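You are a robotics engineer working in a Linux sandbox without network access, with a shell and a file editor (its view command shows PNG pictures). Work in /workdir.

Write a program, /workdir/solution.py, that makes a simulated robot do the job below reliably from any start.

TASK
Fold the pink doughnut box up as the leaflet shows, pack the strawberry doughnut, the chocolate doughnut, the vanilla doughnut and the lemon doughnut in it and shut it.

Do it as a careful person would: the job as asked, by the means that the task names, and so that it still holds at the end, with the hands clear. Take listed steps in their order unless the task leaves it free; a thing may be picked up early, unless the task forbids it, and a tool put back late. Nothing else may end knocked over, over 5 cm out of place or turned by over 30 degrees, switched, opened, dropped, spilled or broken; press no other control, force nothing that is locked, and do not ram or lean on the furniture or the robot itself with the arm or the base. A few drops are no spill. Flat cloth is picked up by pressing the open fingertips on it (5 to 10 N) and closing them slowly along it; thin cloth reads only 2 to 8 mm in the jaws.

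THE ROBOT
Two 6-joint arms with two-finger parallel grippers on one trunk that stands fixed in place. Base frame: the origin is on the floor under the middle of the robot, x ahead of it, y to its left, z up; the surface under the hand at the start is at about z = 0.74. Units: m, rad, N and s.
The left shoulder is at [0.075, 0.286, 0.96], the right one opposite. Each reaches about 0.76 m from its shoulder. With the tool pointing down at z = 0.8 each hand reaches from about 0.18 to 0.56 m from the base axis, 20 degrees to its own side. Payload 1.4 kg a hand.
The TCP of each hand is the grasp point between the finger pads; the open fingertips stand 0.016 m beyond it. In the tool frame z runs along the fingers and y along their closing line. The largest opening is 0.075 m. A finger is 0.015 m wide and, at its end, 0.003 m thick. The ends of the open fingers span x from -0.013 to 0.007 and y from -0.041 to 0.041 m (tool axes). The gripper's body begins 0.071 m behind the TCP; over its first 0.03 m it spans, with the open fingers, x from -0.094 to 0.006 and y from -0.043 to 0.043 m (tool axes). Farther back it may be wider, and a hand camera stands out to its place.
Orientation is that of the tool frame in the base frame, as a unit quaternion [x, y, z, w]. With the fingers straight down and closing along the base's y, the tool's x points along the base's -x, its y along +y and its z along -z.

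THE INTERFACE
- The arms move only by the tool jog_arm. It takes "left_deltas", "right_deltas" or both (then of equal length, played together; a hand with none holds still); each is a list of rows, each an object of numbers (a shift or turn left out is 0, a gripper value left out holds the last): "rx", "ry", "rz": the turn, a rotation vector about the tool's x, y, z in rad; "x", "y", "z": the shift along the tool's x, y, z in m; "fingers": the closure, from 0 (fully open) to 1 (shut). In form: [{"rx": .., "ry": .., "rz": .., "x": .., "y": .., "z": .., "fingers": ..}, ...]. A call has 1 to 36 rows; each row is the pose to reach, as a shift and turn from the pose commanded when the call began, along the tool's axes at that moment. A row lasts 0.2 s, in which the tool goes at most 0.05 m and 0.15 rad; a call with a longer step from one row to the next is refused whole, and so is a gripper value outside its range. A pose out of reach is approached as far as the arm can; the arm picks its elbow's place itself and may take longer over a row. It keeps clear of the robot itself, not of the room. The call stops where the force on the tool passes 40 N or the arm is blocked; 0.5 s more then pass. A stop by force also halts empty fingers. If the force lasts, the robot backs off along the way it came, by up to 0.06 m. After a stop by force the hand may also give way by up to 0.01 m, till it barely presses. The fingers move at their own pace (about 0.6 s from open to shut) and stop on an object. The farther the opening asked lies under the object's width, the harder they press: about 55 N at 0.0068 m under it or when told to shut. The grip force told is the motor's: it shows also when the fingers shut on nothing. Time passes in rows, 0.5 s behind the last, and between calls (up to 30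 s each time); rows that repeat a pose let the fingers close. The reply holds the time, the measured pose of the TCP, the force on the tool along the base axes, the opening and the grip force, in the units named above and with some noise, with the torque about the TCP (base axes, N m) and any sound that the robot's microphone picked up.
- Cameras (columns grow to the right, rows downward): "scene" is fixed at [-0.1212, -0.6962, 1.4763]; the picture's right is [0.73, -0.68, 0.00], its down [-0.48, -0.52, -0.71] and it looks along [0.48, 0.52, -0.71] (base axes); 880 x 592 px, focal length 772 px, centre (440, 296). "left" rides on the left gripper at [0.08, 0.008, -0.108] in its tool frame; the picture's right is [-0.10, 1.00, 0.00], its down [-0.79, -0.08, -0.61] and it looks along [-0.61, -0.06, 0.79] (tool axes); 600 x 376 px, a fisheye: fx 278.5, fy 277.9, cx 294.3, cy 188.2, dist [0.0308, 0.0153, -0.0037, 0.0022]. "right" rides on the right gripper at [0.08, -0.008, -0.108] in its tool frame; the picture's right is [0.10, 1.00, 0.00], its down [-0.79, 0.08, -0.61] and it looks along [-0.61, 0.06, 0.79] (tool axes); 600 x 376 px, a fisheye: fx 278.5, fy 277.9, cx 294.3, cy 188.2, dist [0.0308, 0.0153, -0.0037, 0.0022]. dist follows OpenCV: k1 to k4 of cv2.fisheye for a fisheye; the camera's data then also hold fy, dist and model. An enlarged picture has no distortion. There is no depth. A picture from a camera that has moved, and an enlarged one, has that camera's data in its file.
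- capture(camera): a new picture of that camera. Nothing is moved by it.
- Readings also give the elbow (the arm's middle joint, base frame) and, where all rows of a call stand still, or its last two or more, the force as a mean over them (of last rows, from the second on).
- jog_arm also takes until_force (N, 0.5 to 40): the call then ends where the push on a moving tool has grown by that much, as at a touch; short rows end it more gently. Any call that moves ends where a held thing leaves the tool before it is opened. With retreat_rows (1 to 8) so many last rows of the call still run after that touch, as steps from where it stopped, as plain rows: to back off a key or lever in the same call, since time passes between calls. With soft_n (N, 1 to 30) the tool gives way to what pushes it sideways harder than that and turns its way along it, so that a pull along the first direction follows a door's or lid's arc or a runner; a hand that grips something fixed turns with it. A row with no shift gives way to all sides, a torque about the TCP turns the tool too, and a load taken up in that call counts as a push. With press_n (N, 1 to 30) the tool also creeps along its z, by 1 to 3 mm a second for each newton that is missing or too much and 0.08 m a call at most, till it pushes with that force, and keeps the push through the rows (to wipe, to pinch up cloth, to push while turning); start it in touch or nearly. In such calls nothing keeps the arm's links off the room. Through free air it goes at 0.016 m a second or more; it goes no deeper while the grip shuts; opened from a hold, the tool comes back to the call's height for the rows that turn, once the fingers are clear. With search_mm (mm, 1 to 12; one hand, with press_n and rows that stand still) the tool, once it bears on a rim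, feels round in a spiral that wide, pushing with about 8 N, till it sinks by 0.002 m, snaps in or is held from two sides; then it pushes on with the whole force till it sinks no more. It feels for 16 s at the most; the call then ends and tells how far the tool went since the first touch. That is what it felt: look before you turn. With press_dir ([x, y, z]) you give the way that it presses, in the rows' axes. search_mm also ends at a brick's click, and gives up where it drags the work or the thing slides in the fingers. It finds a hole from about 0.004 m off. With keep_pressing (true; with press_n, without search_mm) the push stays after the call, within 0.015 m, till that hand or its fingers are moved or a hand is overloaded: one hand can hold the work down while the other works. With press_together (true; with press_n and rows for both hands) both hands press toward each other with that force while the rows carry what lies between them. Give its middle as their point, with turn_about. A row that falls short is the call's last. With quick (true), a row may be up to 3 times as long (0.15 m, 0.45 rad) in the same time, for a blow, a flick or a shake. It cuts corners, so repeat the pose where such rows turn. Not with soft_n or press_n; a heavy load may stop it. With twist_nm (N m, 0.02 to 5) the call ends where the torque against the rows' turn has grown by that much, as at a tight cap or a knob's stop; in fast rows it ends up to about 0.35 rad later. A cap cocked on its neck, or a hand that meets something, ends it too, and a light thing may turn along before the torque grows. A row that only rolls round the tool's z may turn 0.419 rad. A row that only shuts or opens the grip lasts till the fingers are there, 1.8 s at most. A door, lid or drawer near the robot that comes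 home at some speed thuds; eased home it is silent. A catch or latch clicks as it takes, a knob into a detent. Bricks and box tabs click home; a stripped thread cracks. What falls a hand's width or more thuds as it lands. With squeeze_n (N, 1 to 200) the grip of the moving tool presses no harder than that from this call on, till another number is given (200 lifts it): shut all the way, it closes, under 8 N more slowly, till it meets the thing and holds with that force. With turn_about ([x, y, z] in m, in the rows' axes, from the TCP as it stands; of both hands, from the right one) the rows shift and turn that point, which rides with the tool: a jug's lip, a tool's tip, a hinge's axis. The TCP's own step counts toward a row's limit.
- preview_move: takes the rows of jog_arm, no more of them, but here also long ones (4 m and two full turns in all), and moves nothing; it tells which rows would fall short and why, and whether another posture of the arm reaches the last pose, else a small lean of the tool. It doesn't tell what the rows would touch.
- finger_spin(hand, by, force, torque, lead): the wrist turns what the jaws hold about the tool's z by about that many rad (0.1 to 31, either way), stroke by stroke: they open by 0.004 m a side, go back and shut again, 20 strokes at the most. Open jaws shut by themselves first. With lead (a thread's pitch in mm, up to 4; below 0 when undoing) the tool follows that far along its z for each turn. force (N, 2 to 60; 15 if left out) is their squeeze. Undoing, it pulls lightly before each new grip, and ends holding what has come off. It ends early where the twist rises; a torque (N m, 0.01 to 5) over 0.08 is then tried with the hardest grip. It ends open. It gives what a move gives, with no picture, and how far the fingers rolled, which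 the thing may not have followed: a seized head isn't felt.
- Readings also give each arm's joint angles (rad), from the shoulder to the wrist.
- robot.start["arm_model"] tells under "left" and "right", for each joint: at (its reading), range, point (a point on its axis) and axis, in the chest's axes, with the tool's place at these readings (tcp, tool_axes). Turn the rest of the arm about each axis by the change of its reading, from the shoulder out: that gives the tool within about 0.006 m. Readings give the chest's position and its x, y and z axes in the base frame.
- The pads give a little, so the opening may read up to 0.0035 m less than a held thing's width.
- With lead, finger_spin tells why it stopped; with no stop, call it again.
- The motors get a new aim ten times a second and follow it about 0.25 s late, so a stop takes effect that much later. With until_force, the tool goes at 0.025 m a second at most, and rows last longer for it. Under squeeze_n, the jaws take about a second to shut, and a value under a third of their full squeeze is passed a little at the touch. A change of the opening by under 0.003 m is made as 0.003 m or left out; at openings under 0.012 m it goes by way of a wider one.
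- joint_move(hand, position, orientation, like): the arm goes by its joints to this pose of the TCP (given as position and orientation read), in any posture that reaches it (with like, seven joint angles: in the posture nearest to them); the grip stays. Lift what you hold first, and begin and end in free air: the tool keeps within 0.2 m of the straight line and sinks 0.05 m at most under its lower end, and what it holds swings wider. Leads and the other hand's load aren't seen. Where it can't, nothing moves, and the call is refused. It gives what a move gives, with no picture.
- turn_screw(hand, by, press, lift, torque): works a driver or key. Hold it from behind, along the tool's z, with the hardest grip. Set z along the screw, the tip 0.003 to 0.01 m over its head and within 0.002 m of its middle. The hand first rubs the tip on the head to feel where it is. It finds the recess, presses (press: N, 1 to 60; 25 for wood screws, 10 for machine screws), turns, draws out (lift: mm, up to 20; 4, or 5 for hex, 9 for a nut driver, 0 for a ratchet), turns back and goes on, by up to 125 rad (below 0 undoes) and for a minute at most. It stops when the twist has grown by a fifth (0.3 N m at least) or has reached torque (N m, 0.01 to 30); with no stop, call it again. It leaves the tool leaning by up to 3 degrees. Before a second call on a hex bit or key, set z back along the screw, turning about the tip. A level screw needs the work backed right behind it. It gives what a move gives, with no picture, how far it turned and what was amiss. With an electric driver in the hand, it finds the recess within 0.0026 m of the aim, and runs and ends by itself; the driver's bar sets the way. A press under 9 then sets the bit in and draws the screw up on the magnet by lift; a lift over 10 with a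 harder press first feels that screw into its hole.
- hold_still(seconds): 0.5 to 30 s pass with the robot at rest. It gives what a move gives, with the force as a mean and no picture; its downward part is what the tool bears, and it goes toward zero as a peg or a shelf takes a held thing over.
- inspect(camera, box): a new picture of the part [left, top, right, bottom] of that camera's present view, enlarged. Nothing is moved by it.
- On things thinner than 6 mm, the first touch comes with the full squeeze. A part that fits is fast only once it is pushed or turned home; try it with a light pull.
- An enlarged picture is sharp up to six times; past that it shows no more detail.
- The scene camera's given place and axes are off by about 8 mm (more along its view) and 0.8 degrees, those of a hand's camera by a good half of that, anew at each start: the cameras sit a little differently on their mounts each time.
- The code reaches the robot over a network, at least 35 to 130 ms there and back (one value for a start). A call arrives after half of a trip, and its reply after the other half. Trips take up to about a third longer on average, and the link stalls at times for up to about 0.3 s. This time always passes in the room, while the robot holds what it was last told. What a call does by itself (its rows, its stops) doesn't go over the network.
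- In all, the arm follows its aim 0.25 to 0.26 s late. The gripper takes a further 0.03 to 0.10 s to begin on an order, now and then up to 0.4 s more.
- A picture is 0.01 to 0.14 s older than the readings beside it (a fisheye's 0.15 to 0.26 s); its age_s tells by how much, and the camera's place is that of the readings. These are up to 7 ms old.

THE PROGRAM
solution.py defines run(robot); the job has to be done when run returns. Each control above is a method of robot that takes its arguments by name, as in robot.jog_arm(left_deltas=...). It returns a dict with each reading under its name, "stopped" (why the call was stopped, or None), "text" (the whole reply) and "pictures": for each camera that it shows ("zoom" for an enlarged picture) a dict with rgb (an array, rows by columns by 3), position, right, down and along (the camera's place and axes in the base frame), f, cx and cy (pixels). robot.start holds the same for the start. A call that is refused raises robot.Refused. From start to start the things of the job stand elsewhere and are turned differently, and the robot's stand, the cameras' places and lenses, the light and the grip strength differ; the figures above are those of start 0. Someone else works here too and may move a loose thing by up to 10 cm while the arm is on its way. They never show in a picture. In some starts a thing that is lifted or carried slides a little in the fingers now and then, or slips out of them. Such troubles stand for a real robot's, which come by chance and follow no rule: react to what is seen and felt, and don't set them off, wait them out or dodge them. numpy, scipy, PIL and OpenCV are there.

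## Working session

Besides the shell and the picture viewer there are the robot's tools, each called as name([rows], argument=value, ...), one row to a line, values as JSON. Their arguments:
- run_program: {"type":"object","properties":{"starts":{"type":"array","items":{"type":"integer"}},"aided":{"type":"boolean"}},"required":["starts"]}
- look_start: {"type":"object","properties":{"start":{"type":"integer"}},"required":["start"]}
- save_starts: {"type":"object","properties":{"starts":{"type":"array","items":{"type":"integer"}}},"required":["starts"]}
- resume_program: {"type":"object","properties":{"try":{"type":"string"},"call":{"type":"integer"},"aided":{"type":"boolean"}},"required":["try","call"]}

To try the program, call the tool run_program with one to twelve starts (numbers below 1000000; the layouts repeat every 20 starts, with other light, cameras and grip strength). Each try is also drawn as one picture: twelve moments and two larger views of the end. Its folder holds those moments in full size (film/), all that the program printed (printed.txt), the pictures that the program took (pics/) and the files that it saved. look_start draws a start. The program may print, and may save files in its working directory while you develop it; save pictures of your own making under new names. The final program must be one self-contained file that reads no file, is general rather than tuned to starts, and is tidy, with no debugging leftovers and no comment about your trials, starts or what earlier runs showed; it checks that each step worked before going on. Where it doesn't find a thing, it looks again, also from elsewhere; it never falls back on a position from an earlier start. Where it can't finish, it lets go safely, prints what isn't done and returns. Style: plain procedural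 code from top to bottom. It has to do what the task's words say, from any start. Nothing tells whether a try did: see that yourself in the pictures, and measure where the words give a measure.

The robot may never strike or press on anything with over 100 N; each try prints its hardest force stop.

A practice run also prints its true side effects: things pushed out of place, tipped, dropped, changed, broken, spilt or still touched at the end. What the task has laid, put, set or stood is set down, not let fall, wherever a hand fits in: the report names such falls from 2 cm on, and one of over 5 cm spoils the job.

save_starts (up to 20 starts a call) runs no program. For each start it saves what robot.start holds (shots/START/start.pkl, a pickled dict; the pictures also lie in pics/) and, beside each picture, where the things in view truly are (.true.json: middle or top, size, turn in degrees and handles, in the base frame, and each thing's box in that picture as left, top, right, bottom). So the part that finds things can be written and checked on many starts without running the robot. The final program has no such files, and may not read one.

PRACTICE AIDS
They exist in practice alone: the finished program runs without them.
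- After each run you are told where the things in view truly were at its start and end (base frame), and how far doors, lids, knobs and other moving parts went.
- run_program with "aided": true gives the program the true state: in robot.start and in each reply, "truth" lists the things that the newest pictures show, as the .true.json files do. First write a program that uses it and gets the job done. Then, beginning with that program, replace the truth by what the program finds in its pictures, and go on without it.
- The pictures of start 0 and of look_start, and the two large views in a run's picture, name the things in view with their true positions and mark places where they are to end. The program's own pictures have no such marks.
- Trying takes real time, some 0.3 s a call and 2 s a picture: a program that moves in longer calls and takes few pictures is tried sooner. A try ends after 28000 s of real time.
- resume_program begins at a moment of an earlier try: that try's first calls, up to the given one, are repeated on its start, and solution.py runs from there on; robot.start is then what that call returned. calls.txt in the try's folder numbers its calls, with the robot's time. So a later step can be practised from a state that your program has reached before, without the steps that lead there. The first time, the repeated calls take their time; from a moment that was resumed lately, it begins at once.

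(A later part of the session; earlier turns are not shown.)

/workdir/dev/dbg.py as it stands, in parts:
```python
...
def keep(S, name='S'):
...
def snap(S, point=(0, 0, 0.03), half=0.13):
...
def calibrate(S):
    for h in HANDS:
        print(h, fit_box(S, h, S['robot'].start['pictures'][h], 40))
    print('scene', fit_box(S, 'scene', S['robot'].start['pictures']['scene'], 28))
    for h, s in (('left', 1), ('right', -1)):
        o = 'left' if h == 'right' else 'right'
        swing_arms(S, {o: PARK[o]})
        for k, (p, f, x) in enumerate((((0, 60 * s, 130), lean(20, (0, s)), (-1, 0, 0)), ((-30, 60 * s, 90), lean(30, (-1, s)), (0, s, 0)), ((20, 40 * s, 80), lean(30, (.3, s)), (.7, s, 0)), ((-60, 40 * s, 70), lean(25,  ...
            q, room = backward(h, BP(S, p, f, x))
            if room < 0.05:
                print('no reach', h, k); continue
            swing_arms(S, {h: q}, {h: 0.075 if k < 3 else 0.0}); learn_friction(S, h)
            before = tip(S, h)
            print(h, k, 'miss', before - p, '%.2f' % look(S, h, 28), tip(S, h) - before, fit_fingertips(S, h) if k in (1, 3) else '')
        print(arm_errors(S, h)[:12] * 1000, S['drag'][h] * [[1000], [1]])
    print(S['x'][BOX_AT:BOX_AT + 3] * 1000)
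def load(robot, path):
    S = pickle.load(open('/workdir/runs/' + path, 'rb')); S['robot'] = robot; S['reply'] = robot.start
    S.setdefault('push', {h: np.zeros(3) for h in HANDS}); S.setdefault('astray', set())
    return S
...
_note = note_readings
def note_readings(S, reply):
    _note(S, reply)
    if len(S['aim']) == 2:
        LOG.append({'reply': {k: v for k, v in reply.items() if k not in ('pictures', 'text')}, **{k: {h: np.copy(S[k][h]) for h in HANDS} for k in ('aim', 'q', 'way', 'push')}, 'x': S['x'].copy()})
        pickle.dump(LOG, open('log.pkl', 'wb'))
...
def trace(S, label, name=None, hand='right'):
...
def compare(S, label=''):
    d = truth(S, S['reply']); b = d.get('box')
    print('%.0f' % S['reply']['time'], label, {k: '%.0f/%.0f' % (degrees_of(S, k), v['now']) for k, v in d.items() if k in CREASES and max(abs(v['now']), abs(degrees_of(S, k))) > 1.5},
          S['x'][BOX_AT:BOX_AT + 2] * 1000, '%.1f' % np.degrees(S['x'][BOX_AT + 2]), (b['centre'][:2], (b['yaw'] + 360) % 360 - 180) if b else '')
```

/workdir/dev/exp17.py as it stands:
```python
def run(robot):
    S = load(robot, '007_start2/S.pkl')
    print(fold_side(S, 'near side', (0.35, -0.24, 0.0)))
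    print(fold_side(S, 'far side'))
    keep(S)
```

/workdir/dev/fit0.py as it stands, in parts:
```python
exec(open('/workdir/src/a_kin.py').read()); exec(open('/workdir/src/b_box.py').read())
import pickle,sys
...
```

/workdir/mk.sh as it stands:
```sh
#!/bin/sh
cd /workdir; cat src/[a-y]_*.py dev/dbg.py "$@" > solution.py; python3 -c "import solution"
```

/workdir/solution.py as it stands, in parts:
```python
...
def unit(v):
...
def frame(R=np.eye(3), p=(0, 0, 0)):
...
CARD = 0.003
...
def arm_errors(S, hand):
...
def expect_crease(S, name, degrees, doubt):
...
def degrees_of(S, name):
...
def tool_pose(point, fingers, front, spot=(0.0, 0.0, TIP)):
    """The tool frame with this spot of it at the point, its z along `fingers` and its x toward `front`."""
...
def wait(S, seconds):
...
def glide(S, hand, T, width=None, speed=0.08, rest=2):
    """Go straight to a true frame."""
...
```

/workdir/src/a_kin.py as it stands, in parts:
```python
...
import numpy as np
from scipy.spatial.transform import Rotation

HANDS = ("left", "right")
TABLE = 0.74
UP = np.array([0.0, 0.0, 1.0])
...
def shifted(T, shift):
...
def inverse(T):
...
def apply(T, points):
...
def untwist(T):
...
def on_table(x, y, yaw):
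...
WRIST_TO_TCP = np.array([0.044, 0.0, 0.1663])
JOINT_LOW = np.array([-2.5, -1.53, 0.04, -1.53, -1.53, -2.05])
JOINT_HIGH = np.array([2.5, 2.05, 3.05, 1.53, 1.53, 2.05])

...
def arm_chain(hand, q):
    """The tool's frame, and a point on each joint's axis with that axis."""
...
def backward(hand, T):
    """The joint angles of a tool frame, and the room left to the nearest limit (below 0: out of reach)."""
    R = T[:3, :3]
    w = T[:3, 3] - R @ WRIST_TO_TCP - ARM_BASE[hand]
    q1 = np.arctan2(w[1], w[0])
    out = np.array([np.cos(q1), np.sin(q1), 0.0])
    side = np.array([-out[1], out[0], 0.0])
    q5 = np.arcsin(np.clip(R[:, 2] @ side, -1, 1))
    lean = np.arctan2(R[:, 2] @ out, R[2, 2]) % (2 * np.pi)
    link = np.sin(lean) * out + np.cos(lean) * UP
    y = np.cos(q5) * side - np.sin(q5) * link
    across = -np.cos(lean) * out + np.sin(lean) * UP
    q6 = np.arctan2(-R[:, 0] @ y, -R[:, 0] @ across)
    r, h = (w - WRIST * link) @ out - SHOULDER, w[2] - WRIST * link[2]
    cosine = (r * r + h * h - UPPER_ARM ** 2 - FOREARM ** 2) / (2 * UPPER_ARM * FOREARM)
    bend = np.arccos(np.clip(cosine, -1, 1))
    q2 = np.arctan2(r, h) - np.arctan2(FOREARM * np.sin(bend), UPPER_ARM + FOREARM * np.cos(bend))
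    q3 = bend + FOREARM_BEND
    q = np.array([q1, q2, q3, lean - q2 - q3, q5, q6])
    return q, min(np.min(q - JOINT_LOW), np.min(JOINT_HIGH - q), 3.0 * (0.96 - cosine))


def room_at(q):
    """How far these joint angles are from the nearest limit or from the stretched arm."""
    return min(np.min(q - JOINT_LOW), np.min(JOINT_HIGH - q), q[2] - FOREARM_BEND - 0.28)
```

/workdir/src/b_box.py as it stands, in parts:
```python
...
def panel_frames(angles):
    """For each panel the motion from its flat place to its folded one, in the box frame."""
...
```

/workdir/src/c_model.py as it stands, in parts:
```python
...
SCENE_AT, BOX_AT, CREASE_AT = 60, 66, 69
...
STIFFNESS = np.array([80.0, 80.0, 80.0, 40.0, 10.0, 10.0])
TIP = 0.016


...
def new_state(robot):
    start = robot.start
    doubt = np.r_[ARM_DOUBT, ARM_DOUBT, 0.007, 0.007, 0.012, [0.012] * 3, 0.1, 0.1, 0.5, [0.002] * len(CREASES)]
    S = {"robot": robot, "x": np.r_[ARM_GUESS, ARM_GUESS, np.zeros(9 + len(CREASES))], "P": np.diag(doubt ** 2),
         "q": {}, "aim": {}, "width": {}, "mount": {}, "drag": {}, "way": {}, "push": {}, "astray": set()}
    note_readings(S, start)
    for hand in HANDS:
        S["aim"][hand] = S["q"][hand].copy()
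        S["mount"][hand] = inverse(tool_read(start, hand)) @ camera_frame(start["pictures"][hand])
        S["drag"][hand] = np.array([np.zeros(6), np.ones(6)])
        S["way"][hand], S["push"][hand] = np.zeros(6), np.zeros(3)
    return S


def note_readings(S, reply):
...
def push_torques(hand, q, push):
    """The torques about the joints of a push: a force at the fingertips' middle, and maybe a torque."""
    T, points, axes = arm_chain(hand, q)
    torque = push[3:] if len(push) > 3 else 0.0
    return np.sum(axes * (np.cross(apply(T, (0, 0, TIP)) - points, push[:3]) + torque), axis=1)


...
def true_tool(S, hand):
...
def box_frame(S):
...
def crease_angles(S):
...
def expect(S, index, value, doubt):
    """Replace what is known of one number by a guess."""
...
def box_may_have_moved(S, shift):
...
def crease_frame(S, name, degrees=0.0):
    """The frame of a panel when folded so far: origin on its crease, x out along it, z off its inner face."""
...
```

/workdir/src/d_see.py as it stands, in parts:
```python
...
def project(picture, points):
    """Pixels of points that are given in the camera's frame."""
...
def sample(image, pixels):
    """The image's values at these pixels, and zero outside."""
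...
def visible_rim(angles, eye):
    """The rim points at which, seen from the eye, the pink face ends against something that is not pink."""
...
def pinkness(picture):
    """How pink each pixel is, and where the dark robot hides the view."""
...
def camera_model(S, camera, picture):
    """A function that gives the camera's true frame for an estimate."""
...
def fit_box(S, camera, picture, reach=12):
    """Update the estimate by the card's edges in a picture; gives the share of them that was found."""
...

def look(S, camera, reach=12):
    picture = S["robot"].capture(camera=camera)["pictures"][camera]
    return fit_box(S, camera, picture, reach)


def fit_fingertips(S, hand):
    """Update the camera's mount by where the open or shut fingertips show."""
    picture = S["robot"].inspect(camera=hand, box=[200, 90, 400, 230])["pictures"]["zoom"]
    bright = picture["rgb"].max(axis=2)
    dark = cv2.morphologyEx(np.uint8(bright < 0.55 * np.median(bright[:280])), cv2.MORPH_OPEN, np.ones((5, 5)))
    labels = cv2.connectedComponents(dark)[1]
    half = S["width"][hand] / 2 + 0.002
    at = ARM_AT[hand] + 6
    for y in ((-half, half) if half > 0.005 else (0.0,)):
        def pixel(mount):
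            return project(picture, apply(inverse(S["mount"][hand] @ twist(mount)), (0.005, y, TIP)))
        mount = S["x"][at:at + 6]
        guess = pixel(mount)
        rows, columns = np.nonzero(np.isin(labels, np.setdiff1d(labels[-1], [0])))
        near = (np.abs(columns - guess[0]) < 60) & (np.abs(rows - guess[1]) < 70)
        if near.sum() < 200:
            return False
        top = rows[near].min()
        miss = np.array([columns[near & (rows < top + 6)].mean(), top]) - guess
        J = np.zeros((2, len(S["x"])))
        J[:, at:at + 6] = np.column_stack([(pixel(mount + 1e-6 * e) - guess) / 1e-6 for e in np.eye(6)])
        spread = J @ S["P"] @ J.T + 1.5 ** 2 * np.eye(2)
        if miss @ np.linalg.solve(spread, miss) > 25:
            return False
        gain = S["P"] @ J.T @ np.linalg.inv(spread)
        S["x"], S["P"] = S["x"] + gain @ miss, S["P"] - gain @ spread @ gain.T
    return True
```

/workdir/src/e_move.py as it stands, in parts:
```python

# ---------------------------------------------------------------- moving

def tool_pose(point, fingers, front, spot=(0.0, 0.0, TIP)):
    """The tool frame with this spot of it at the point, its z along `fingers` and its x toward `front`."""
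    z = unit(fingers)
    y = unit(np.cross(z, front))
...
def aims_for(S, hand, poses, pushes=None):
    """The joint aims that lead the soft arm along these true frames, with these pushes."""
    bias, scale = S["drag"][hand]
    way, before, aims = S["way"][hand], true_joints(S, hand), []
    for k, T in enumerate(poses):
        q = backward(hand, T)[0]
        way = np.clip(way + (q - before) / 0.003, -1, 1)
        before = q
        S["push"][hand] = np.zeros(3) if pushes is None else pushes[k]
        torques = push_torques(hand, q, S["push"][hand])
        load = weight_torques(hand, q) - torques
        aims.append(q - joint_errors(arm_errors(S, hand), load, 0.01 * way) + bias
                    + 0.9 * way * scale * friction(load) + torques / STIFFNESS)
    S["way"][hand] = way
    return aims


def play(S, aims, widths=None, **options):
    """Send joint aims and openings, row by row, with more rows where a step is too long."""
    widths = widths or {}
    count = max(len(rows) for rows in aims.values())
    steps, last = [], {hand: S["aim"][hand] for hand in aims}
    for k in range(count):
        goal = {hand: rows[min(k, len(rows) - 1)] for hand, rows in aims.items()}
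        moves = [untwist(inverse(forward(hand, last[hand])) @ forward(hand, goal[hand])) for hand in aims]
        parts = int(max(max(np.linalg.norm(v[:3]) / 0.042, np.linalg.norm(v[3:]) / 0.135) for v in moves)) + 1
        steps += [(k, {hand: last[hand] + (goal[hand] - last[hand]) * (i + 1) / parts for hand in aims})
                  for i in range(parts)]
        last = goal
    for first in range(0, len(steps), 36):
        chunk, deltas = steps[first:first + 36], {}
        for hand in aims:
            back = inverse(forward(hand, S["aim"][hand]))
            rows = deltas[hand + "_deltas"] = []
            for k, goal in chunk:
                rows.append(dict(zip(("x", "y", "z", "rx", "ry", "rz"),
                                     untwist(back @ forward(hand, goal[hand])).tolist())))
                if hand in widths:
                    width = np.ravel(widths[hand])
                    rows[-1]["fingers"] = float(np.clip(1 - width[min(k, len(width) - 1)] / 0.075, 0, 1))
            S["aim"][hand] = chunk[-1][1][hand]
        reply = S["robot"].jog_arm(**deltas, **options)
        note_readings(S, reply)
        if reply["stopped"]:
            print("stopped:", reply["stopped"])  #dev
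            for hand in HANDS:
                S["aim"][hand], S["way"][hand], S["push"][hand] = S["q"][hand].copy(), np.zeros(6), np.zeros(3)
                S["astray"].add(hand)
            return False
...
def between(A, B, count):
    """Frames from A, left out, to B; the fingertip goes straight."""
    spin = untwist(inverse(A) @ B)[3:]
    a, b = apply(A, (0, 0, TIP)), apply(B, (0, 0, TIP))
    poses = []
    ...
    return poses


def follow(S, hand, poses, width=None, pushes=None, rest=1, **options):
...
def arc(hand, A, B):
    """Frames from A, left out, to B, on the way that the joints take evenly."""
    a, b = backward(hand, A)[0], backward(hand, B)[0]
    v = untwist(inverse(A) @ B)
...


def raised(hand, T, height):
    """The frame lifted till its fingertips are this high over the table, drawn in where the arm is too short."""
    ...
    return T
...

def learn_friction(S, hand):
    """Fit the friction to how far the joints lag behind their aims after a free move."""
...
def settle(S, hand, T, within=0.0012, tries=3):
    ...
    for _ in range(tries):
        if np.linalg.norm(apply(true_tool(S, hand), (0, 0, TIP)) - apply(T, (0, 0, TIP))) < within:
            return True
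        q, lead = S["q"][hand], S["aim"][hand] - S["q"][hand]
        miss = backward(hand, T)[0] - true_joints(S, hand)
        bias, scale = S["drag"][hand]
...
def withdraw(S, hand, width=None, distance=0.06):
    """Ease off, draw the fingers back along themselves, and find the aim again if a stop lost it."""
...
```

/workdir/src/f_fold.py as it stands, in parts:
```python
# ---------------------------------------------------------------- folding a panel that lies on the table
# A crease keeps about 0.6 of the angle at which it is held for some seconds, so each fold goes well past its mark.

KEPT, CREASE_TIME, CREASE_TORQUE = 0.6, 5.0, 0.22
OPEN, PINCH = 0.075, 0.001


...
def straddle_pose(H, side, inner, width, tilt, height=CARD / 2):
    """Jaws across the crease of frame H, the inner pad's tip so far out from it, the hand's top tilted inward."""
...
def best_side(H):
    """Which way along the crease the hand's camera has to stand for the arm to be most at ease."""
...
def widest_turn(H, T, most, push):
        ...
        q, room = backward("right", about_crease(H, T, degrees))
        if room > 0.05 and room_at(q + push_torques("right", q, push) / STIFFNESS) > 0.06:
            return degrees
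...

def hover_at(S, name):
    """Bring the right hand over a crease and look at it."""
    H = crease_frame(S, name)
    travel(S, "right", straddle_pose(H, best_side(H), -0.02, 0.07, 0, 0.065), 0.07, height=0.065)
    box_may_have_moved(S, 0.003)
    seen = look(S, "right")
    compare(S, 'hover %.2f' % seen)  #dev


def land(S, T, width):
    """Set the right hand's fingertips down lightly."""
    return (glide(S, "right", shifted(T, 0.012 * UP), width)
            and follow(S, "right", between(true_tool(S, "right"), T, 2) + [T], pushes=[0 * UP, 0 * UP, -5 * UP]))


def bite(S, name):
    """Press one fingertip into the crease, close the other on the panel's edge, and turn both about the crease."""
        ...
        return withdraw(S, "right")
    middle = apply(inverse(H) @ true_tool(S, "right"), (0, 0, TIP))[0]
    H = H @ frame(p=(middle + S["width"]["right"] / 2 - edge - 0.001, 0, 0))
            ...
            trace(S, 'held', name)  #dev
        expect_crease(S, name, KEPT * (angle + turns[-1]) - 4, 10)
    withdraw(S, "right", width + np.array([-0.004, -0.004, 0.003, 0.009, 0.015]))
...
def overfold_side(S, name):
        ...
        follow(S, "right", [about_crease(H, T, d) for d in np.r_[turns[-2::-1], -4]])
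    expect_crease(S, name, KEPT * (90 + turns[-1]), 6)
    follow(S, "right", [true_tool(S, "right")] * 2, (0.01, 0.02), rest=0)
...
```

```bash
cd /workdir
python3 - <<'E'
import re
p='src/a_kin.py'; s=open(p).read()
s=s.replace("from scipy.spatial.transform import Rotation","from scipy.optimize import lsq_linear\nfrom scipy.spatial.transform import Rotation")
s=s.replace("JOINT_LOW = np.array([-2.5, -1.53, 0.04, -1.53, -1.53, -2.05])\nJOINT_HIGH = np.array([2.5, 2.05, 3.05, 1.53, 1.53, 2.05])",
"JOINT_LOW = np.array([-2.5, -1.52, 0.5, -1.52, -1.52, -2.04])\nJOINT_HIGH = np.array([2.5, 2.04, 3.04, 1.52, 1.52, 2.04])\nTIP = 0.016")
s=s.replace("return q, min(np.min(q - JOINT_LOW), np.min(JOINT_HIGH - q), 3.0 * (0.96 - cosine))","return q, room_at(q) - 3.0 * max(0.0, cosine - 1)")
s=s[:s.index("def room_at")]+'''def room_at(q):
    """How far these joint angles are from the nearest limit."""
    return min(np.min(q - JOINT_LOW), np.min(JOINT_HIGH - q))


def tip_of(T):
    return apply(T, (0, 0, TIP))


def joints_for(hand, T, margin=0.05):
    """Joint angles that put the fingertips where this frame has them, turned as near to it as the limits allow."""
    q, room = backward(hand, T)
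    if room >= margin:
        return q
    low, high = JOINT_LOW + margin, JOINT_HIGH - margin
    q = np.clip(q, low, high)
    for _ in range(8):
        F, points, axes = arm_chain(hand, q)
        J = np.c_[np.cross(axes, tip_of(F) - points), 0.02 * axes].T
        miss = np.r_[tip_of(T) - tip_of(F), 0.02 * untwist(T @ inverse(F))[3:]]
        q = q + lsq_linear(J, miss, (np.maximum(low - q, -0.3), np.minimum(high - q, 0.3)), method="bvls").x
    return q
'''
open(p,'w').write(s)
p='src/c_model.py'; s=open(p).read()
s=s.replace("TIP = 0.016\n","").replace("apply(T, (0, 0, TIP))","tip_of(T)")
open(p,'w').write(s)
p='src/e_move.py'; s=open(p).read()
s=s.replace("        q = backward(hand, T)[0]\n        way","        q = joints_for(hand, T)\n        way")
s=s.replace("goal = {hand: rows[min(k, len(rows) - 1)] for hand, rows in aims.items()}","goal = {hand: np.clip(rows[min(k, len(rows) - 1)], JOINT_LOW, JOINT_HIGH) for hand, rows in aims.items()}")
s=s.replace("a, b = apply(A, (0, 0, TIP)), apply(B, (0, 0, TIP))","a, b = tip_of(A), tip_of(B)")
s=s.replace("a, b = backward(hand, A)[0], backward(hand, B)[0]","a, b = joints_for(hand, A), joints_for(hand, B)")
a=s.index("def raised"); b=s.index("def learn_friction")
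s=s[:a]+'''def raised(T, height):
    """The frame lifted till its fingertips are this high over the table."""
    return shifted(T, max(0.0, TABLE + height - tip_of(T)[2]) * UP)


def travel(S, hand, T, width=None, height=0.09):
    """Go up to this height, across, and down to a true frame; tells whether the hand got there."""
    for _ in range(2):
        if hand in S["astray"]:
            withdraw(S, hand)
        now = true_tool(S, hand)
        up, over = raised(now, height), raised(T, height)
        rise, fall = (int(np.linalg.norm(B[:3, 3] - A[:3, 3]) / 0.025 + 0.9) for A, B in ((now, up), (over, T)))
        across = [raised(F, height) for F in arc(hand, up, over)]
        poses = between(now, up, rise) + across + between(over, T, fall + 1)
        widths = width if width is None or not rise else [S["aimed width"][hand]] * rise + [width]
        if follow(S, hand, poses, widths, rest=2) and np.linalg.norm(tip_of(true_tool(S, hand)) - tip_of(T)) < 0.012:
            learn_friction(S, hand)
            return True
        print('travel missed by', 1000 * (tip_of(true_tool(S, hand)) - tip_of(T)), S['reply']['text'][:200])  #dev
        S["astray"].add(hand)
    return False


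'''+s[b:]
s=s.replace("np.linalg.norm(apply(true_tool(S, hand), (0, 0, TIP)) - apply(T, (0, 0, TIP)))","np.linalg.norm(tip_of(true_tool(S, hand)) - tip_of(T))")
s=s.replace("miss = backward(hand, T)[0] - true_joints","miss = joints_for(hand, T) - true_joints")
s=s.replace('''                    width = np.ravel(widths[hand])
                    rows[-1]["fingers"] = float(np.clip(1 - width[min(k, len(width) - 1)] / 0.075, 0, 1))''','''                    width = np.ravel(widths[hand])
                    S["aimed width"][hand] = width[min(k, len(width) - 1)]
                    rows[-1]["fingers"] = float(np.clip(1 - S["aimed width"][hand] / OPEN, 0, 1))''')
s=s.replace("# ---------------------------------------------------------------- moving\n","# ---------------------------------------------------------------- moving\n\nOPEN, PINCH = 0.075, 0.001\n\n")
open(p,'w').write(s)
p='src/c_model.py'; s=open(p).read()
s=s.replace('''"push": {}, "astray": set()}''','''"push": {}, "astray": set()}''').replace('''    note_readings(S, start)
    for hand in HANDS:''','''    note_readings(S, start)
    S["aimed width"] = dict(S["width"])
    for hand in HANDS:''')
open(p,'w').write(s)
p='dev/dbg.py'; s=open(p).read()
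s=s.replace("S.setdefault('astray', set())","S.setdefault('astray', set()); S.setdefault('aimed width', dict(S['width']))")
s=s.replace("    _note(S, reply)\n","    _note(S, reply)\n    if 'short' in reply.get('text', ''): print('TEXT', reply['text'][:300])\n")
open(p,'w').write(s)
p='src/f_fold.py'; s=open(p).read()
s=s.replace("OPEN, PINCH = 0.075, 0.001\n","")
open(p,'w').write(s)
E
python3 dev/mont.py /tmp/m.png 3 1500 runs/027_start2/pics/028_right.png runs/027_start2/pics/059_right.png runs/027_start2/pics/067_right.png 2>&1; ls runs/026_start2/pics | head -30
```

```text
151_scene.json
151_scene.png
154_scene.json
154_scene.png
155_scene.json
155_scene.png
```

View /tmp/m.png

```text
read_image /tmp/m.png failed: ret.returncode=1, ret.stderr=b'convert: the picture is 4500x940 pixels; each side may be at most 4096\n'
```

```bash
cd /workdir; python3 dev/mont.py /tmp/m.png 3 450 runs/027_start2/pics/028_right.png runs/027_start2/pics/059_right.png runs/027_start2/pics/067_right.png
```

```text
(no output)
```

View /tmp/m.png

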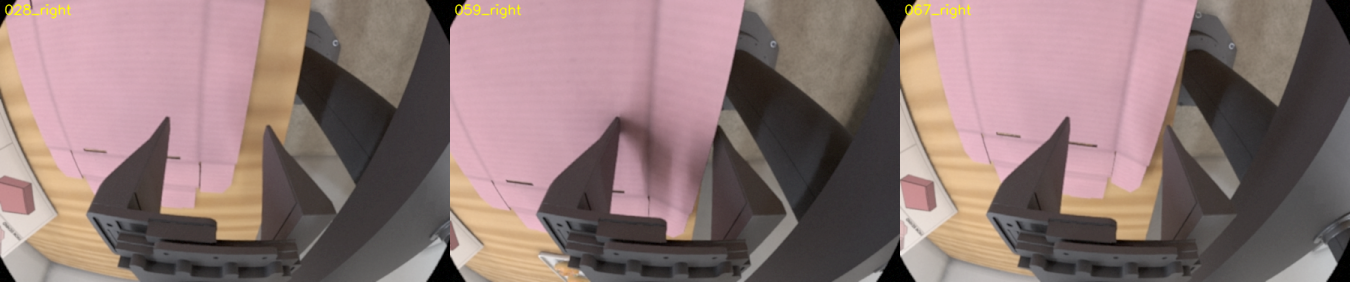

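```bash
cd /workdir; python3 - <<'E'
p='src/d_see.py'; s=open(p).read()
a=s.index("def look(S"); b=s.index("def fit_fingertips")
s=s[:a]+'''def search_box(S, camera, picture, span, turns):
    """The place and turn, around the expected ones, at which the card's outline fits a picture best."""
    pink, seen = pinkness(picture)
    pink = cv2.GaussianBlur(np.clip(pink, 0, 1), (0, 0), 1.5)
    back = inverse(camera_model(S, camera, picture)(S["x"]))
    panel, flat, normal = visible_rim(crease_angles(S), inverse(back @ box_frame(S))[:3, 3])
    F = np.array(list(panel_frames(crease_angles(S)).values()))[panel]
    pairs = np.array([np.einsum("nij,nj->ni", F[:, :3, :3], flat + offset * normal) + F[:, :3, 3]
                      for offset in (-0.008, 0.008)])[:, ::len(flat) // 100 + 1]
    steps = np.arange(-span, span + 0.001, 0.008)
    shifts = np.stack(np.meshgrid(steps, steps, [0.0]), axis=-1).reshape(-1, 3)
    x, y, yaw = S["x"][BOX_AT:BOX_AT + 3]
    best = (-np.inf,)
    for angle in yaw + np.arange(-turns, turns + 0.01, 0.05):
        pixels = project(picture, apply(back, apply(on_table(x, y, angle), pairs) + shifts[:, None, None]))
        values, clear = sample(pink, pixels), sample(seen, pixels).min(axis=1)
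        scores = np.sum(clear * (values[:, 0] - values[:, 1] - 0.25), axis=1)
        best = max(best, (scores.max(), *(shifts[scores.argmax(), :2] + (x, y)), angle))
    return best[1:]


def take(S, camera):
    return S["robot"].capture(camera=camera)["pictures"][camera]


def look(S, camera, span=0.12, turns=0.5, picture=None):
    """Update the estimate by a picture, searching for the box if it isn't where expected; tells if it was seen."""
    picture = picture or take(S, camera)
    x, P = S["x"].copy(), S["P"].copy()
    for attempt in ("near", "wide", "search"):
        if attempt == "wide":
            box_may_have_moved(S, 0.008)
        if attempt == "search":
            for k, (value, doubt) in enumerate(zip(search_box(S, camera, picture, span, turns), (0.01, 0.01, 0.05))):
                expect(S, BOX_AT + k, value, doubt)
        share = fit_box(S, camera, picture, 12 if attempt == "near" else 28)
        S["share"] = attempt, round(share, 2)  #dev
        if share > 0.65:
            return True
        S["x"], S["P"] = x.copy(), P.copy()
    return False


'''+s[b:]
open(p,'w').write(s)
p='src/f_fold.py'; s=open(p).read()
a=s.index("def hover_at"); b=s.index("def land")
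s=s[:a]+'''def hover_at(S, name):
    """Bring the right hand over a crease and look at it from there."""
    for _ in range(3):
        H = crease_frame(S, name)
        travel(S, "right", straddle_pose(H, best_side(H), -0.02, 0.07, 0, 0.065), 0.07, height=0.065)
        box_may_have_moved(S, 0.003)
        seen = look(S, "right")
        compare(S, 'hover')  #dev
        if not seen:
            look(S, "scene")
        elif np.linalg.norm(crease_frame(S, name)[:3, 3] - H[:3, 3]) < 0.015:
            return True
    return False


'''+s[b:]
s=s.replace('''        hover_at(S, name)
        if degrees_of''','''        if not hover_at(S, name):
            return False
        if degrees_of''')
s=s.replace('''# A crease keeps about 0.6 of the angle at which it is held for some seconds, so each fold goes well past its mark.

KEPT, CREASE_TIME, CREASE_TORQUE = 0.6, 5.0, 0.22
''','''# A crease keeps only a part of the angle at which it is held for some seconds, so each fold goes well past its mark.

CREASE_TIME, CREASE_TORQUE = 5.0, 0.22


def kept(degrees):
    """The angle to which a crease springs back from this one."""
    return max(0.0, 0.68 * (degrees - 17))
''')
s=s.replace("KEPT * (angle + turns[-1]) - 4","kept(angle + turns[-1])").replace("KEPT * (90 + turns[-1])","kept(90 + turns[-1])")
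s=s.replace("if room > 0.05 and room_at(q + push_torques(\"right\", q, push) / STIFFNESS) > 0.06:","if room > 0.05 and room_at(q + push_torques(\"right\", q, push) / STIFFNESS) > 0.04:")
s=s.replace("apply(T, (0, 0, TIP))","tip_of(T)").replace("apply(inverse(H) @ true_tool(S, \"right\"), (0, 0, TIP))","tip_of(inverse(H) @ true_tool(S, \"right\"))")
open(p,'w').write(s)
p='dev/dbg.py'; s=open(p).read()
s=s.replace("print('%.0f' % S['reply']['time'], label, {k: '%.0f/%.0f'","print('%.0f' % S['reply']['time'], label, S.get('share'), {k: '%.0f/%.0f'")
s=s.replace("'%.2f' % look(S, h, 28)","'%.2f' % fit_box(S, h, take(S, h), 28)")
open(p,'w').write(s)
E
./mk.sh dev/exp17.py && python3 -c "import solution"
```

```text
(no output)
```

resume_program(try="007_start2", call=19, aided=true)

```text
start 2: the program ran to its end; ended at 185 s after 70 calls; force stops 0; side effects: none; picture: runs/028_start2/film.png
truly, at the start (base frame, m): pink doughnut box middle [0.439, -0.141, 0.741], turned 176.0 degrees; strawberry doughnut middle [0.399, 0.247, 0.755], turned 175.0 degrees; pink doughnut box inside top [0.439, -0.143, 0.743], turned 176.0 degrees; chocolate doughnut middle [0.392, 0.162, 0.755], turned -114.0 degrees; vanilla doughnut middle [0.484, 0.241, 0.754], turned -44.0 degrees; lemon doughnut middle [0.477, 0.156, 0.755], turned 25.0 degrees; pink doughnut box right side middle [0.324, -0.133, 0.741], turned to 0.0 degrees (shut 90.0, open 0.0); doughnut tray middle [0.438, 0.201, 0.745], turned -94.0 degrees; pink doughnut box right front ear middle [0.333, -0.01, 0.741], turned to -0.0 degrees (shut 90.0, open 0.0); pink doughnut box right back ear middle [0.315, -0.252, 0.741], turned to 0.0 degrees (shut 90.0, open 0.0); pink doughnut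 box inner wall middle [0.452, 0.034, 0.741], turned to 0.0 degrees (shut 90.0, open 0.0); pink doughnut box front wall middle [0.448, -0.021, 0.741], turned to -0.0 degrees (shut 90.0, open 0.0); pink doughnut box wall top middle [0.45, 0.007, 0.741], turned to 0.0 degrees (shut 90.0, open 0.0); pink doughnut box back wall middle [0.43, -0.261, 0.741], turned to 0.0 degrees (shut 90.0, open 0.0); pink doughnut box left side middle [0.555, -0.149, 0.741], turned to 0.0 degrees (shut 90.0, open 0.0); pink doughnut box right lid wing middle [0.316, -0.372, 0.741], turned to 0.0 degrees (shut 90.0, open 0.0)
truly, at the end (base frame, m): pink doughnut box middle [0.339, -0.235, 0.742], turned 180.0 degrees; strawberry doughnut middle [0.399, 0.247, 0.755], turned 175.0 degrees; pink doughnut box inside top [0.339, -0.237, 0.743], turned 180.0 degrees; chocolate doughnut middle [0.392, 0.162, 0.755], turned -114.0 degrees; vanilla doughnut middle [0.484, 0.241, 0.754], turned -44.0 degrees; lemon doughnut middle [0.477, 0.156, 0.755], turned 25.0 degrees; pink doughnut box left side middle [0.434, -0.236, 0.765], turned to 80.5 degrees (shut 90.0, open 0.0); pink doughnut box left back ear middle [0.434, -0.356, 0.765], turned to -1.2 degrees (shut 90.0, open 0.0); pink doughnut box left front ear middle [0.436, -0.114, 0.765], turned to -1.3 degrees (shut 90.0, open 0.0); pink doughnut box back wall middle [0.338, -0.356, 0.742], turned to 0.0 degrees (shut 90.0, open 0.0); pink doughnut box front wall middle [0.34, -0.115, 0.742], turned to 0.2 degrees (shut 90.0, open 0.0); pink doughnut box wall top middle [0.34, -0.087, 0.742], turned to 0.2 degrees (shut 90.0, open 0.0); pink doughnut box right side middle [0.243, -0.235, 0.765], turned to 79.9 degrees (shut 90.0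, open 0.0); pink doughnut box inner wall middle [0.34, -0.06, 0.742], turned to 0.2 degrees (shut 90.0, open 0.0); pink doughnut box right back ear middle [0.241, -0.355, 0.765], turned to -1.0 degrees (shut 90.0, open 0.0); pink doughnut box right front ear middle [0.243, -0.112, 0.765], turned to -1.0 degrees (shut 90.0, open 0.0)
truly, parts that move: pink doughnut box right side turns from 90 (shut) to 0 (open) degrees: 0 at the start, 0 to 137 on the way, 79.9 at the end; pink doughnut box right front ear turns from 90 (shut) to 0 (open) degrees: -0 at the start, -5.2 to -0 on the way, -1 at the end; pink doughnut box right back ear turns from 90 (shut) to 0 (open) degrees: 0 at the start, -5.2 to 0 on the way, -1 at the end; pink doughnut box inner wall turns from 90 (shut) to 0 (open) degrees: 0 at the start, 0 to 0.2 on the way, 0.2 at the end; pink doughnut box front wall turns from 90 (shut) to 0 (open) degrees: -0 at the start, -0.2 to 0.2 on the way, 0.2 at the end; pink doughnut box wall top turns from 90 (shut) to 0 (open) degrees: 0 at the start, 0 to 0.2 on the way, 0.2 at the end; pink doughnut box back wall turns from 90 (shut) to 0 (open) degrees: 0 at the start, -0.1 to 1 on the way, 0 at the end; pink doughnut box left side turns from 90 (shut) to 0 (open) degrees: 0 at the start, 0 to 136.4 on the way, 80.5 at the end
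38 hover ('near', np.float64(0.91)) {} [ 442.  -141.5] -4.1 ([0.439, -0.141], -4.0)
45 shut w 44.9 11.6 [24.5  3.8 -0.4] [-3.6, 1.0, 23.1] 0.1 [-2.   0.5] 0
47 turned 42 w 43.8 12.9 [21.1  3.6 18.7] [-0.3, 1.2, 14.5] 42.0 [-2.   0.5] 0
52 held w 43.8 12.3 [21.1  4.  18.6] [0.5, 0.8, 13.1] 42.0 [-2.   0.5] 0
56 hover ('near', np.float64(0.92)) {'near side': '19/19'} [ 443.3 -142.8] -4.2 ([0.44, -0.141], -4.0)
63 shut w 44.4 15.1 [21.9  2.2  0.3] [-4.1, -0.1, 23.1] 19.9 [-1.3  1.8] 0
stopped: stopped in row 6 (right hand): the held thing left the tool; the commanded pose is now the measured one
70 hover ('near', np.float64(0.92)) {'near side': '29/29'} [ 445. -143.] -4.3 ([0.442, -0.142], -4.0)
77 shut w 40.8 8.7 [19.1  2.6  0.1] [-0.9, 0.8, 22.2] 31.1 [-2.  1.] 0
79 turned 40 w 39.2 1.6 [15.1  1.6 15.6] [1.5, 1.6, 14.1] 71.1 [-1.  1.] 0
84 held w 39.2 0.7 [17.   2.4 16.7] [0.4, 1.1, 14.7] 70.3 [-2.  1.] 0
88 hover ('near', np.float64(0.9)) {'near side': '39/38'} [ 446.4 -143.5] -4.5 ([0.443, -0.142], -4.0)
94 clamped w 2.1 51.2 [-4.9 -0.6 13.1] [-2.5, -2.2, 1.5] 84.9 [3.6 1.5] -0
101 over 54 w 2.5 50.9 [-15.9  -2.   10.8] [-4.7, 0.2, 7.6] 136.8 [10.7  4.3] -1
116 hover ('near', np.float64(0.84)) {'near side': '86/81'} [ 352.9 -237.5] -0.6 ([0.35, -0.236], -1.0)
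True
119 hover ('near', np.float64(0.98)) {'near side': '81/81'} [ 354.9 -237.3] -0.8 ([0.35, -0.236], -1.0)
126 shut w 45.2 13.7 [18.6 -0.6 -2.5] [6.1, 0.3, 26.6] 1.0 [-4.9  1.3] -0
129 turned 44 w 44.4 19.1 [15.6 -0.4 18.2] [-2.9, -1.4, 19.1] 46.6 [-4.9  1.3] -0
134 held w 44.3 19.3 [15.6 -0.3 18.1] [-3.5, -1.9, 17.5] 46.8 [-4.9  1.3] -0
139 hover ('near', np.float64(0.98)) {'far side': '24/23', 'near side': '80/81'} [ 354.  -237.3] -0.6 ([0.349, -0.236], 0.0)
146 shut w 43.5 12.9 [13.9 -1.1 -2.1] [7.1, -1.2, 27.0] 25.0 [-7.   1.3] 1
150 turned 44 w 41.3 3.0 [11.3  0.4 17.7] [-2.1, -0.3, 16.2] 70.1 [-6.   2.3] 1
154 held w 41.3 2.4 [11.3  0.4 17.7] [-1.3, -1.1, 16.0] 70.2 [-6.   2.3] 1
160 hover ('near', np.float64(0.98)) {'far side': '38/37', 'near side': '80/81'} [ 352.1 -236.7] -0.4 ([0.348, -0.235], 0.0)
166 clamped w 2.6 20.1 [-10.9  -1.9  10.2] [3.4, -0.1, -0.6] 83.4 [-15.1  -0.3] 0
169 over 56 w 6.0 51.4 [-16.4   0.6  11.7] [-4.8, 3.0, 20.9] 135.6 [-15.7  -0.4] 2
184 hover ('near', np.float64(0.88)) {'far side': '88/80', 'near side': '80/80'} [ 344.6 -238.9] -0.6 ([0.339, -0.235], 0.0)
True
```

View /workdir/runs/028_start2/film.png

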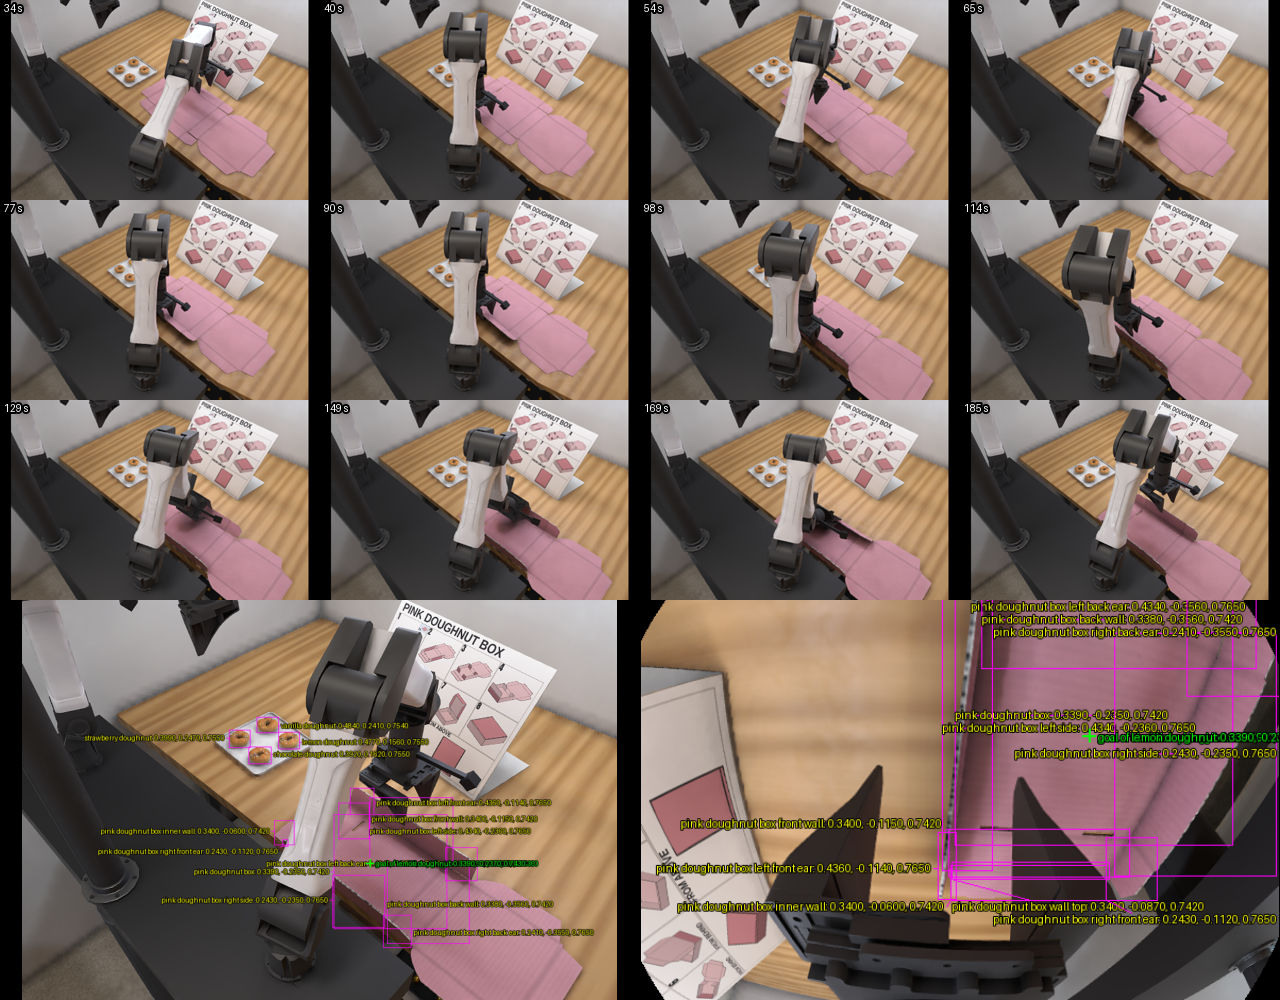

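```bash
cd /workdir
tail -3 runs/028_start2/calls.txt; ls shots/0 shots/0/pics; cat > /tmp/t2.py <<'E'
import json,glob,numpy as np
for n in range(20):
    things={}
    for f in sorted(glob.glob('shots/%d/pics/*.true.json'%n)):
        d=json.load(open(f))
        for t in (d if isinstance(d,list) else d.get('things',d.get('truth'))): things[t['name']]=t
    b=things['pink doughnut box']; tr=things.get('doughnut tray'); 
    lf=[t for k,t in things.items() if 'leaflet' in k or 'card' in k]
    a=np.radians(tr['yaw']); ext=0.09*(abs(np.cos(a))+abs(np.sin(a)))
    print(n,b['centre'][:2],round((b['yaw']+360)%360-180),'tray',tr['centre'][:2],round((tr['yaw']+45)%90-45),'miny %.3f'%(tr['centre'][1]-ext),[(t['centre'],t['yaw']) for t in lf])
print(things.keys()); print(things['doughnut tray'])
E
python3 /tmp/t2.py
```

```text
87 182.9 s jog_arm
88 184.3 s jog_arm
89 184.4 s capture
shots/0:
pics
start.pkl

shots/0/pics:
000_left.json
000_left.png
000_left.true.json
000_right.json
000_right.png
000_right.true.json
000_scene.json
000_scene.png
000_scene.true.json
0 [0.413, -0.238] 4 tray [0.385, 0.089] 9 miny -0.014 []
1 [0.357, -0.261] 3 tray [0.412, 0.093] 1 miny 0.001 []
2 [0.439, -0.141] -4 tray [0.438, 0.201] -4 miny 0.105 []
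3 [0.372, -0.25] -4 tray [0.405, 0.097] 3 miny 0.002 []
4 [0.387, -0.168] -13 tray [0.454, 0.162] -6 miny 0.063 []
5 [0.382, -0.197] -22 tray [0.367, 0.143] 17 miny 0.031 []
6 [0.446, -0.261] -1 tray [0.464, 0.108] -18 miny -0.005 []
7 [0.421, -0.231] -6 tray [0.404, 0.09] 7 miny -0.010 []
8 [0.226, -0.209] -10 tray [0.311, 0.103] -4 miny 0.007 [([0.58, -0.177, 0.873], -89.0)]
9 [0.283, -0.228] -2 tray [0.319, 0.098] 0 miny 0.008 [([0.592, -0.199, 0.873], -91.0)]
10 [0.305, -0.088] -21 tray [0.368, 0.273] -25 miny 0.153 []
11 [0.304, -0.108] 14 tray [0.3, 0.195] 0 miny 0.105 []
12 [0.474, -0.212] -3 tray [0.452, 0.163] -7 miny 0.063 []
13 [0.266, -0.125] 11 tray [0.3, 0.245] 0 miny 0.155 [([0.588, -0.013, 0.873], -96.0)]
14 [0.433, -0.083] 22 tray [0.465, 0.242] 9 miny 0.139 []
15 [0.303, -0.067] -20 tray [0.287, 0.248] -5 miny 0.150 []
16 [0.403, -0.172] 9 tray [0.34, 0.192] 13 miny 0.084 []
17 [0.467, -0.107] -18 tray [0.462, 0.21] -4 miny 0.114 []
18 [0.374, -0.207] -3 tray [0.336, 0.148] 1 miny 0.056 []
19 [0.415, -0.319] 2 tray [0.418, 0.041] 14 miny -0.068 []
dict_keys(['pink doughnut box', 'strawberry doughnut', 'pink doughnut box inside', 'chocolate doughnut', 'vanilla doughnut', 'lemon doughnut', 'pink doughnut box right front ear', 'pink doughnut box right side', 'doughnut tray', 'pink doughnut box front wall', 'pink doughnut box wall top', 'pink doughnut box inner wall', 'pink doughnut box right back ear', 'pink doughnut box left front ear', 'pink doughnut box back wall', 'pink doughnut box left side'])
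{'name': 'doughnut tray', 'centre': [0.418, 0.041, 0.745], 'size': [0.18, 0.18, 0.011], 'yaw': -76.0, 'tilt': 0, 'foot_top_z': [0.74, 0.751], 'box': [227, 67, 333, 184]}
```

```bash
cd /workdir; cat >> dev/dbg.py <<'E'
def _blob():
    B = [(0.082, 0, -0.113, 0.026), (0.05, 0, -0.12, 0.014), (0.02, 0, -0.12, 0.014)]
    B += [(x, y, -0.09, 0.02) for x in (-0.075, -0.044, -0.013) for y in (-0.04, -0.013, 0.013, 0.04)]
    B += [(-0.044, 0, z, 0.036) for z in (-0.12, -0.145, -0.17, -0.195)]
    return np.array(B)
BLOB = _blob()
def spheres(hand, q, w):
    T, points, axes = arm_chain(hand, q)
    F = [(x, s * (w / 2 + r), z, r) for s in (1, -1) for z, r, xs in ((0.013, 0.002, (0.003, -0.011)), (0.0, 0.003, (0.002, -0.012, -0.024)), (-0.015, 0.005, (0, -0.018, -0.036)), (-0.035, 0.008, (-0.003, -0.027, -0.052)), (-0.055, 0.012, (-0.007, -0.037, -0.067))) for x in xs]
    B = np.r_[BLOB, F]
    arm = [np.r_[a + t * (b - a), 0.038] for a, b in zip(points[1:4], points[2:5]) for t in np.linspace(0, 1, 8)]
    return np.r_[np.c_[apply(T, B[:, :3]), B[:, 3]], arm]
def clearance(qs, ws):
    A, B = (spheres(h, qs[h], ws[h]) for h in HANDS)
    D = np.linalg.norm(A[:, None, :3] - B[None, :, :3], axis=2) - A[:, None, 3] - B[None, :, 3]
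    return D.min(), np.unravel_index(D.argmin(), D.shape)
_play = play
def play(S, aims, widths=None, **options):
    n = max(len(r) for r in aims.values())
    c = min(clearance({h: (aims[h][min(k, len(aims[h]) - 1)] if h in aims else S['q'][h]) + arm_errors(S, h)[:6] for h in HANDS}, S['width']) for k in range(n))
    if c[0] < 0.02: print('CLEARANCE %.0f' % (1000 * c[0]), [int(i) for i in c[1]])
    return _play(S, aims, widths, **options)
E
cat > src/g_ears.py <<'E'


# ---------------------------------------------------------------- holding the box down, and folding the ears

def leaning(degrees, toward):
    """The fingers' direction when the hand's top leans so far toward this level direction."""
    return -np.cos(np.radians(degrees)) * UP - np.sin(np.radians(degrees)) * unit(np.r_[toward[:2], 0.0])


def hold_down(S, hand, T, width, force):
    """Press the fingertips on the card, and leave them so."""
    return (travel(S, hand, shifted(T, 0.02 * UP), width)
            and follow(S, hand, between(true_tool(S, hand), T, 3) + [T] * 2,
                       pushes=[-share * force * UP for share in (0, 0, 0.3, 0.7, 1)]))


def end_grip(S, name, side, degrees):
    """Jaws on an ear's faces from above; the hand's camera stands beyond its end (side 1) or its crease (-1)."""
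    F = crease_frame(S, name, degrees)
    down = -np.sign(F[2, 1])
    return F @ tool_pose((0.037 + 0.01 * side, -0.003 * down, 0), (0, down, 0), (side, 0, 0))


def roll_ear(S, name):
    """Take an ear from above, turn it far inward, let its crease set, and let go of it square to its side."""
    turns = np.linspace(degrees_of(S, name), 154, 21)
    side = max((1, -1), key=lambda side: min(backward("right", end_grip(S, name, side, d))[1] for d in turns))
    travel(S, "right", shifted(end_grip(S, name, side, turns[0]), 0.04 * UP), 0.024, height=0.075)
    if not look(S, "right"):
        return False
    compare(S, name)  #dev
    T = end_grip(S, name, side, degrees_of(S, name))
    if (glide(S, "right", T @ frame(p=(0, 0, -0.025)), rest=0) and glide(S, "right", T, rest=1)
            and follow(S, "right", [T] * 2, PINCH) and S["width"]["right"] > 0.0012):
        trace(S, 'gripped', name)  #dev
        if follow(S, "right", [end_grip(S, name, side, d) for d in turns]):
            trace(S, 'rolled', name)  #dev
            wait(S, CREASE_TIME)
            follow(S, "right", [end_grip(S, name, side, d) for d in np.linspace(turns[-1], 90, 9)], rest=0)
        expect_crease(S, name, 88, 8)
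    follow(S, "right", [true_tool(S, "right")] * 2, 0.016, rest=0)
    withdraw(S, "right", distance=0.045)
    return True


def fold_ears(S):
    """Fold the four ears in, while the left hand holds the blank by its front end."""
    for side, x in (("far", -0.05), ("near", 0.05)):
        T = box_frame(S) @ tool_pose((x, 0.178, CARD), leaning(42, (0, 1)), (-1, 0, 0))
        hold_down(S, "left", T, 0.0, 12)
        for name in (side + " back ear", side + " front ear"):
            roll_ear(S, name)
        if side == "far":
            travel(S, "right", shifted(end_grip(S, "near back ear", -1, 0), 0.04 * UP), 0.024, height=0.075)
        withdraw(S, "left")
E
cat > dev/exp18.py <<'E'
def run(robot):
    S = load(robot, '028_start2/S.pkl')
    fold_ears(S)
    look(S, 'right'); compare(S, 'end'); snap(S)
    keep(S)
E
./mk.sh dev/exp18.py
cat > /tmp/t3.py <<'E'
from solution import *
S=pickle.load(open('runs/028_start2/S.pkl','rb'))
for x0,y0 in ((.35,-.14),(.37,-.14),(.35,-.25),(.35,-.30)):
  S['x'][BOX_AT:BOX_AT+3]=x0,y0,0
  for side,x in (('far',-.05),('near',.05)):
    T = box_frame(S) @ tool_pose((x, 0.178, CARD), leaning(42, (0, 1)), (-1, 0, 0))
    ql,rl=backward('left',T)
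    for name in (side + " back ear", side + " front ear"):
        turns = np.linspace(0, 154, 21)
        s = max((1, -1), key=lambda side: min(backward("right", end_grip(S, name, side, d))[1] for d in turns))
        R=[backward("right", end_grip(S, name, s, d)) for d in turns]
        print(x0,y0,name,s,'room %.2f %.2f'%(rl,min(r[1] for r in R)),min(clearance({'left':ql,'right':joints_for('right',shifted(end_grip(S, name, s, d),h*UP))},{'left':0,'right':.02}) for d in turns for h in (0,.04)))
E
python3 /tmp/t3.py 2>&1 | sed 's/np.float64//g; s/np.int64//g' || true; cp /tmp/t3.py dev/t3.py; PYTHONPATH=. python3 dev/t3.py | sed 's/np.float64//g; s/np.int64//g'
```

```text
0.35 -0.14 far back ear 1 room 0.76 0.63 ((0.15766805840287063), ((3), (0)))
0.35 -0.14 far front ear 1 room 0.76 -0.11 ((0.008585655539290468), ((3), (0)))
0.35 -0.14 near back ear -1 room 0.84 0.22 ((0.21255571844390098), ((11), (6)))
0.35 -0.14 near front ear -1 room 0.84 0.15 ((0.04532997579598348), ((0), (6)))
0.37 -0.14 far back ear 1 room 0.85 0.62 ((0.1576680584028706), ((3), (0)))
0.37 -0.14 far front ear 1 room 0.85 -0.09 ((0.008585655539290412), ((3), (0)))
0.37 -0.14 near back ear -1 room 0.84 0.29 ((0.21255571844390103), ((11), (6)))
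0.37 -0.14 near front ear -1 room 0.84 0.20 ((0.045329975795983204), ((0), (6)))
0.35 -0.25 far back ear 1 room 0.99 0.35 ((0.15766805840287054), ((3), (0)))
0.35 -0.25 far front ear 1 room 0.99 0.11 ((0.008585655539290287), ((3), (0)))
0.35 -0.25 near back ear -1 room 0.92 0.34 ((0.21255571844390098), ((11), (6)))
0.35 -0.25 near front ear -1 room 0.92 0.40 ((0.045329975795983316), ((0), (6)))
0.35 -0.3 far back ear 1 room 1.04 0.23 ((0.15766805840287057), ((3), (0)))
0.35 -0.3 far front ear 1 room 1.04 0.23 ((0.008585655539290245), ((3), (0)))
0.35 -0.3 near back ear -1 room 0.90 0.35 ((0.21255571844390125), ((11), (6)))
0.35 -0.3 near front ear -1 room 0.90 0.35 ((0.04532997579598344), ((0), (6)))Traceback (most recent call last):
  File "/workdir/dev/t3.py", line 1, in <module>
    from solution import *
  File "/workdir/solution.py", line 1, in <module>
    import cv2
ModuleNotFoundError: No module named 'cv2'
```

```bash
cd /workdir; sed -i 's/(("far", -0.05), ("near", 0.05))/(("far", -0.07), ("near", 0.04))/' src/g_ears.py; ./mk.sh dev/exp18.py; echo $PYTHONPATH
```

```text
(no output)
```

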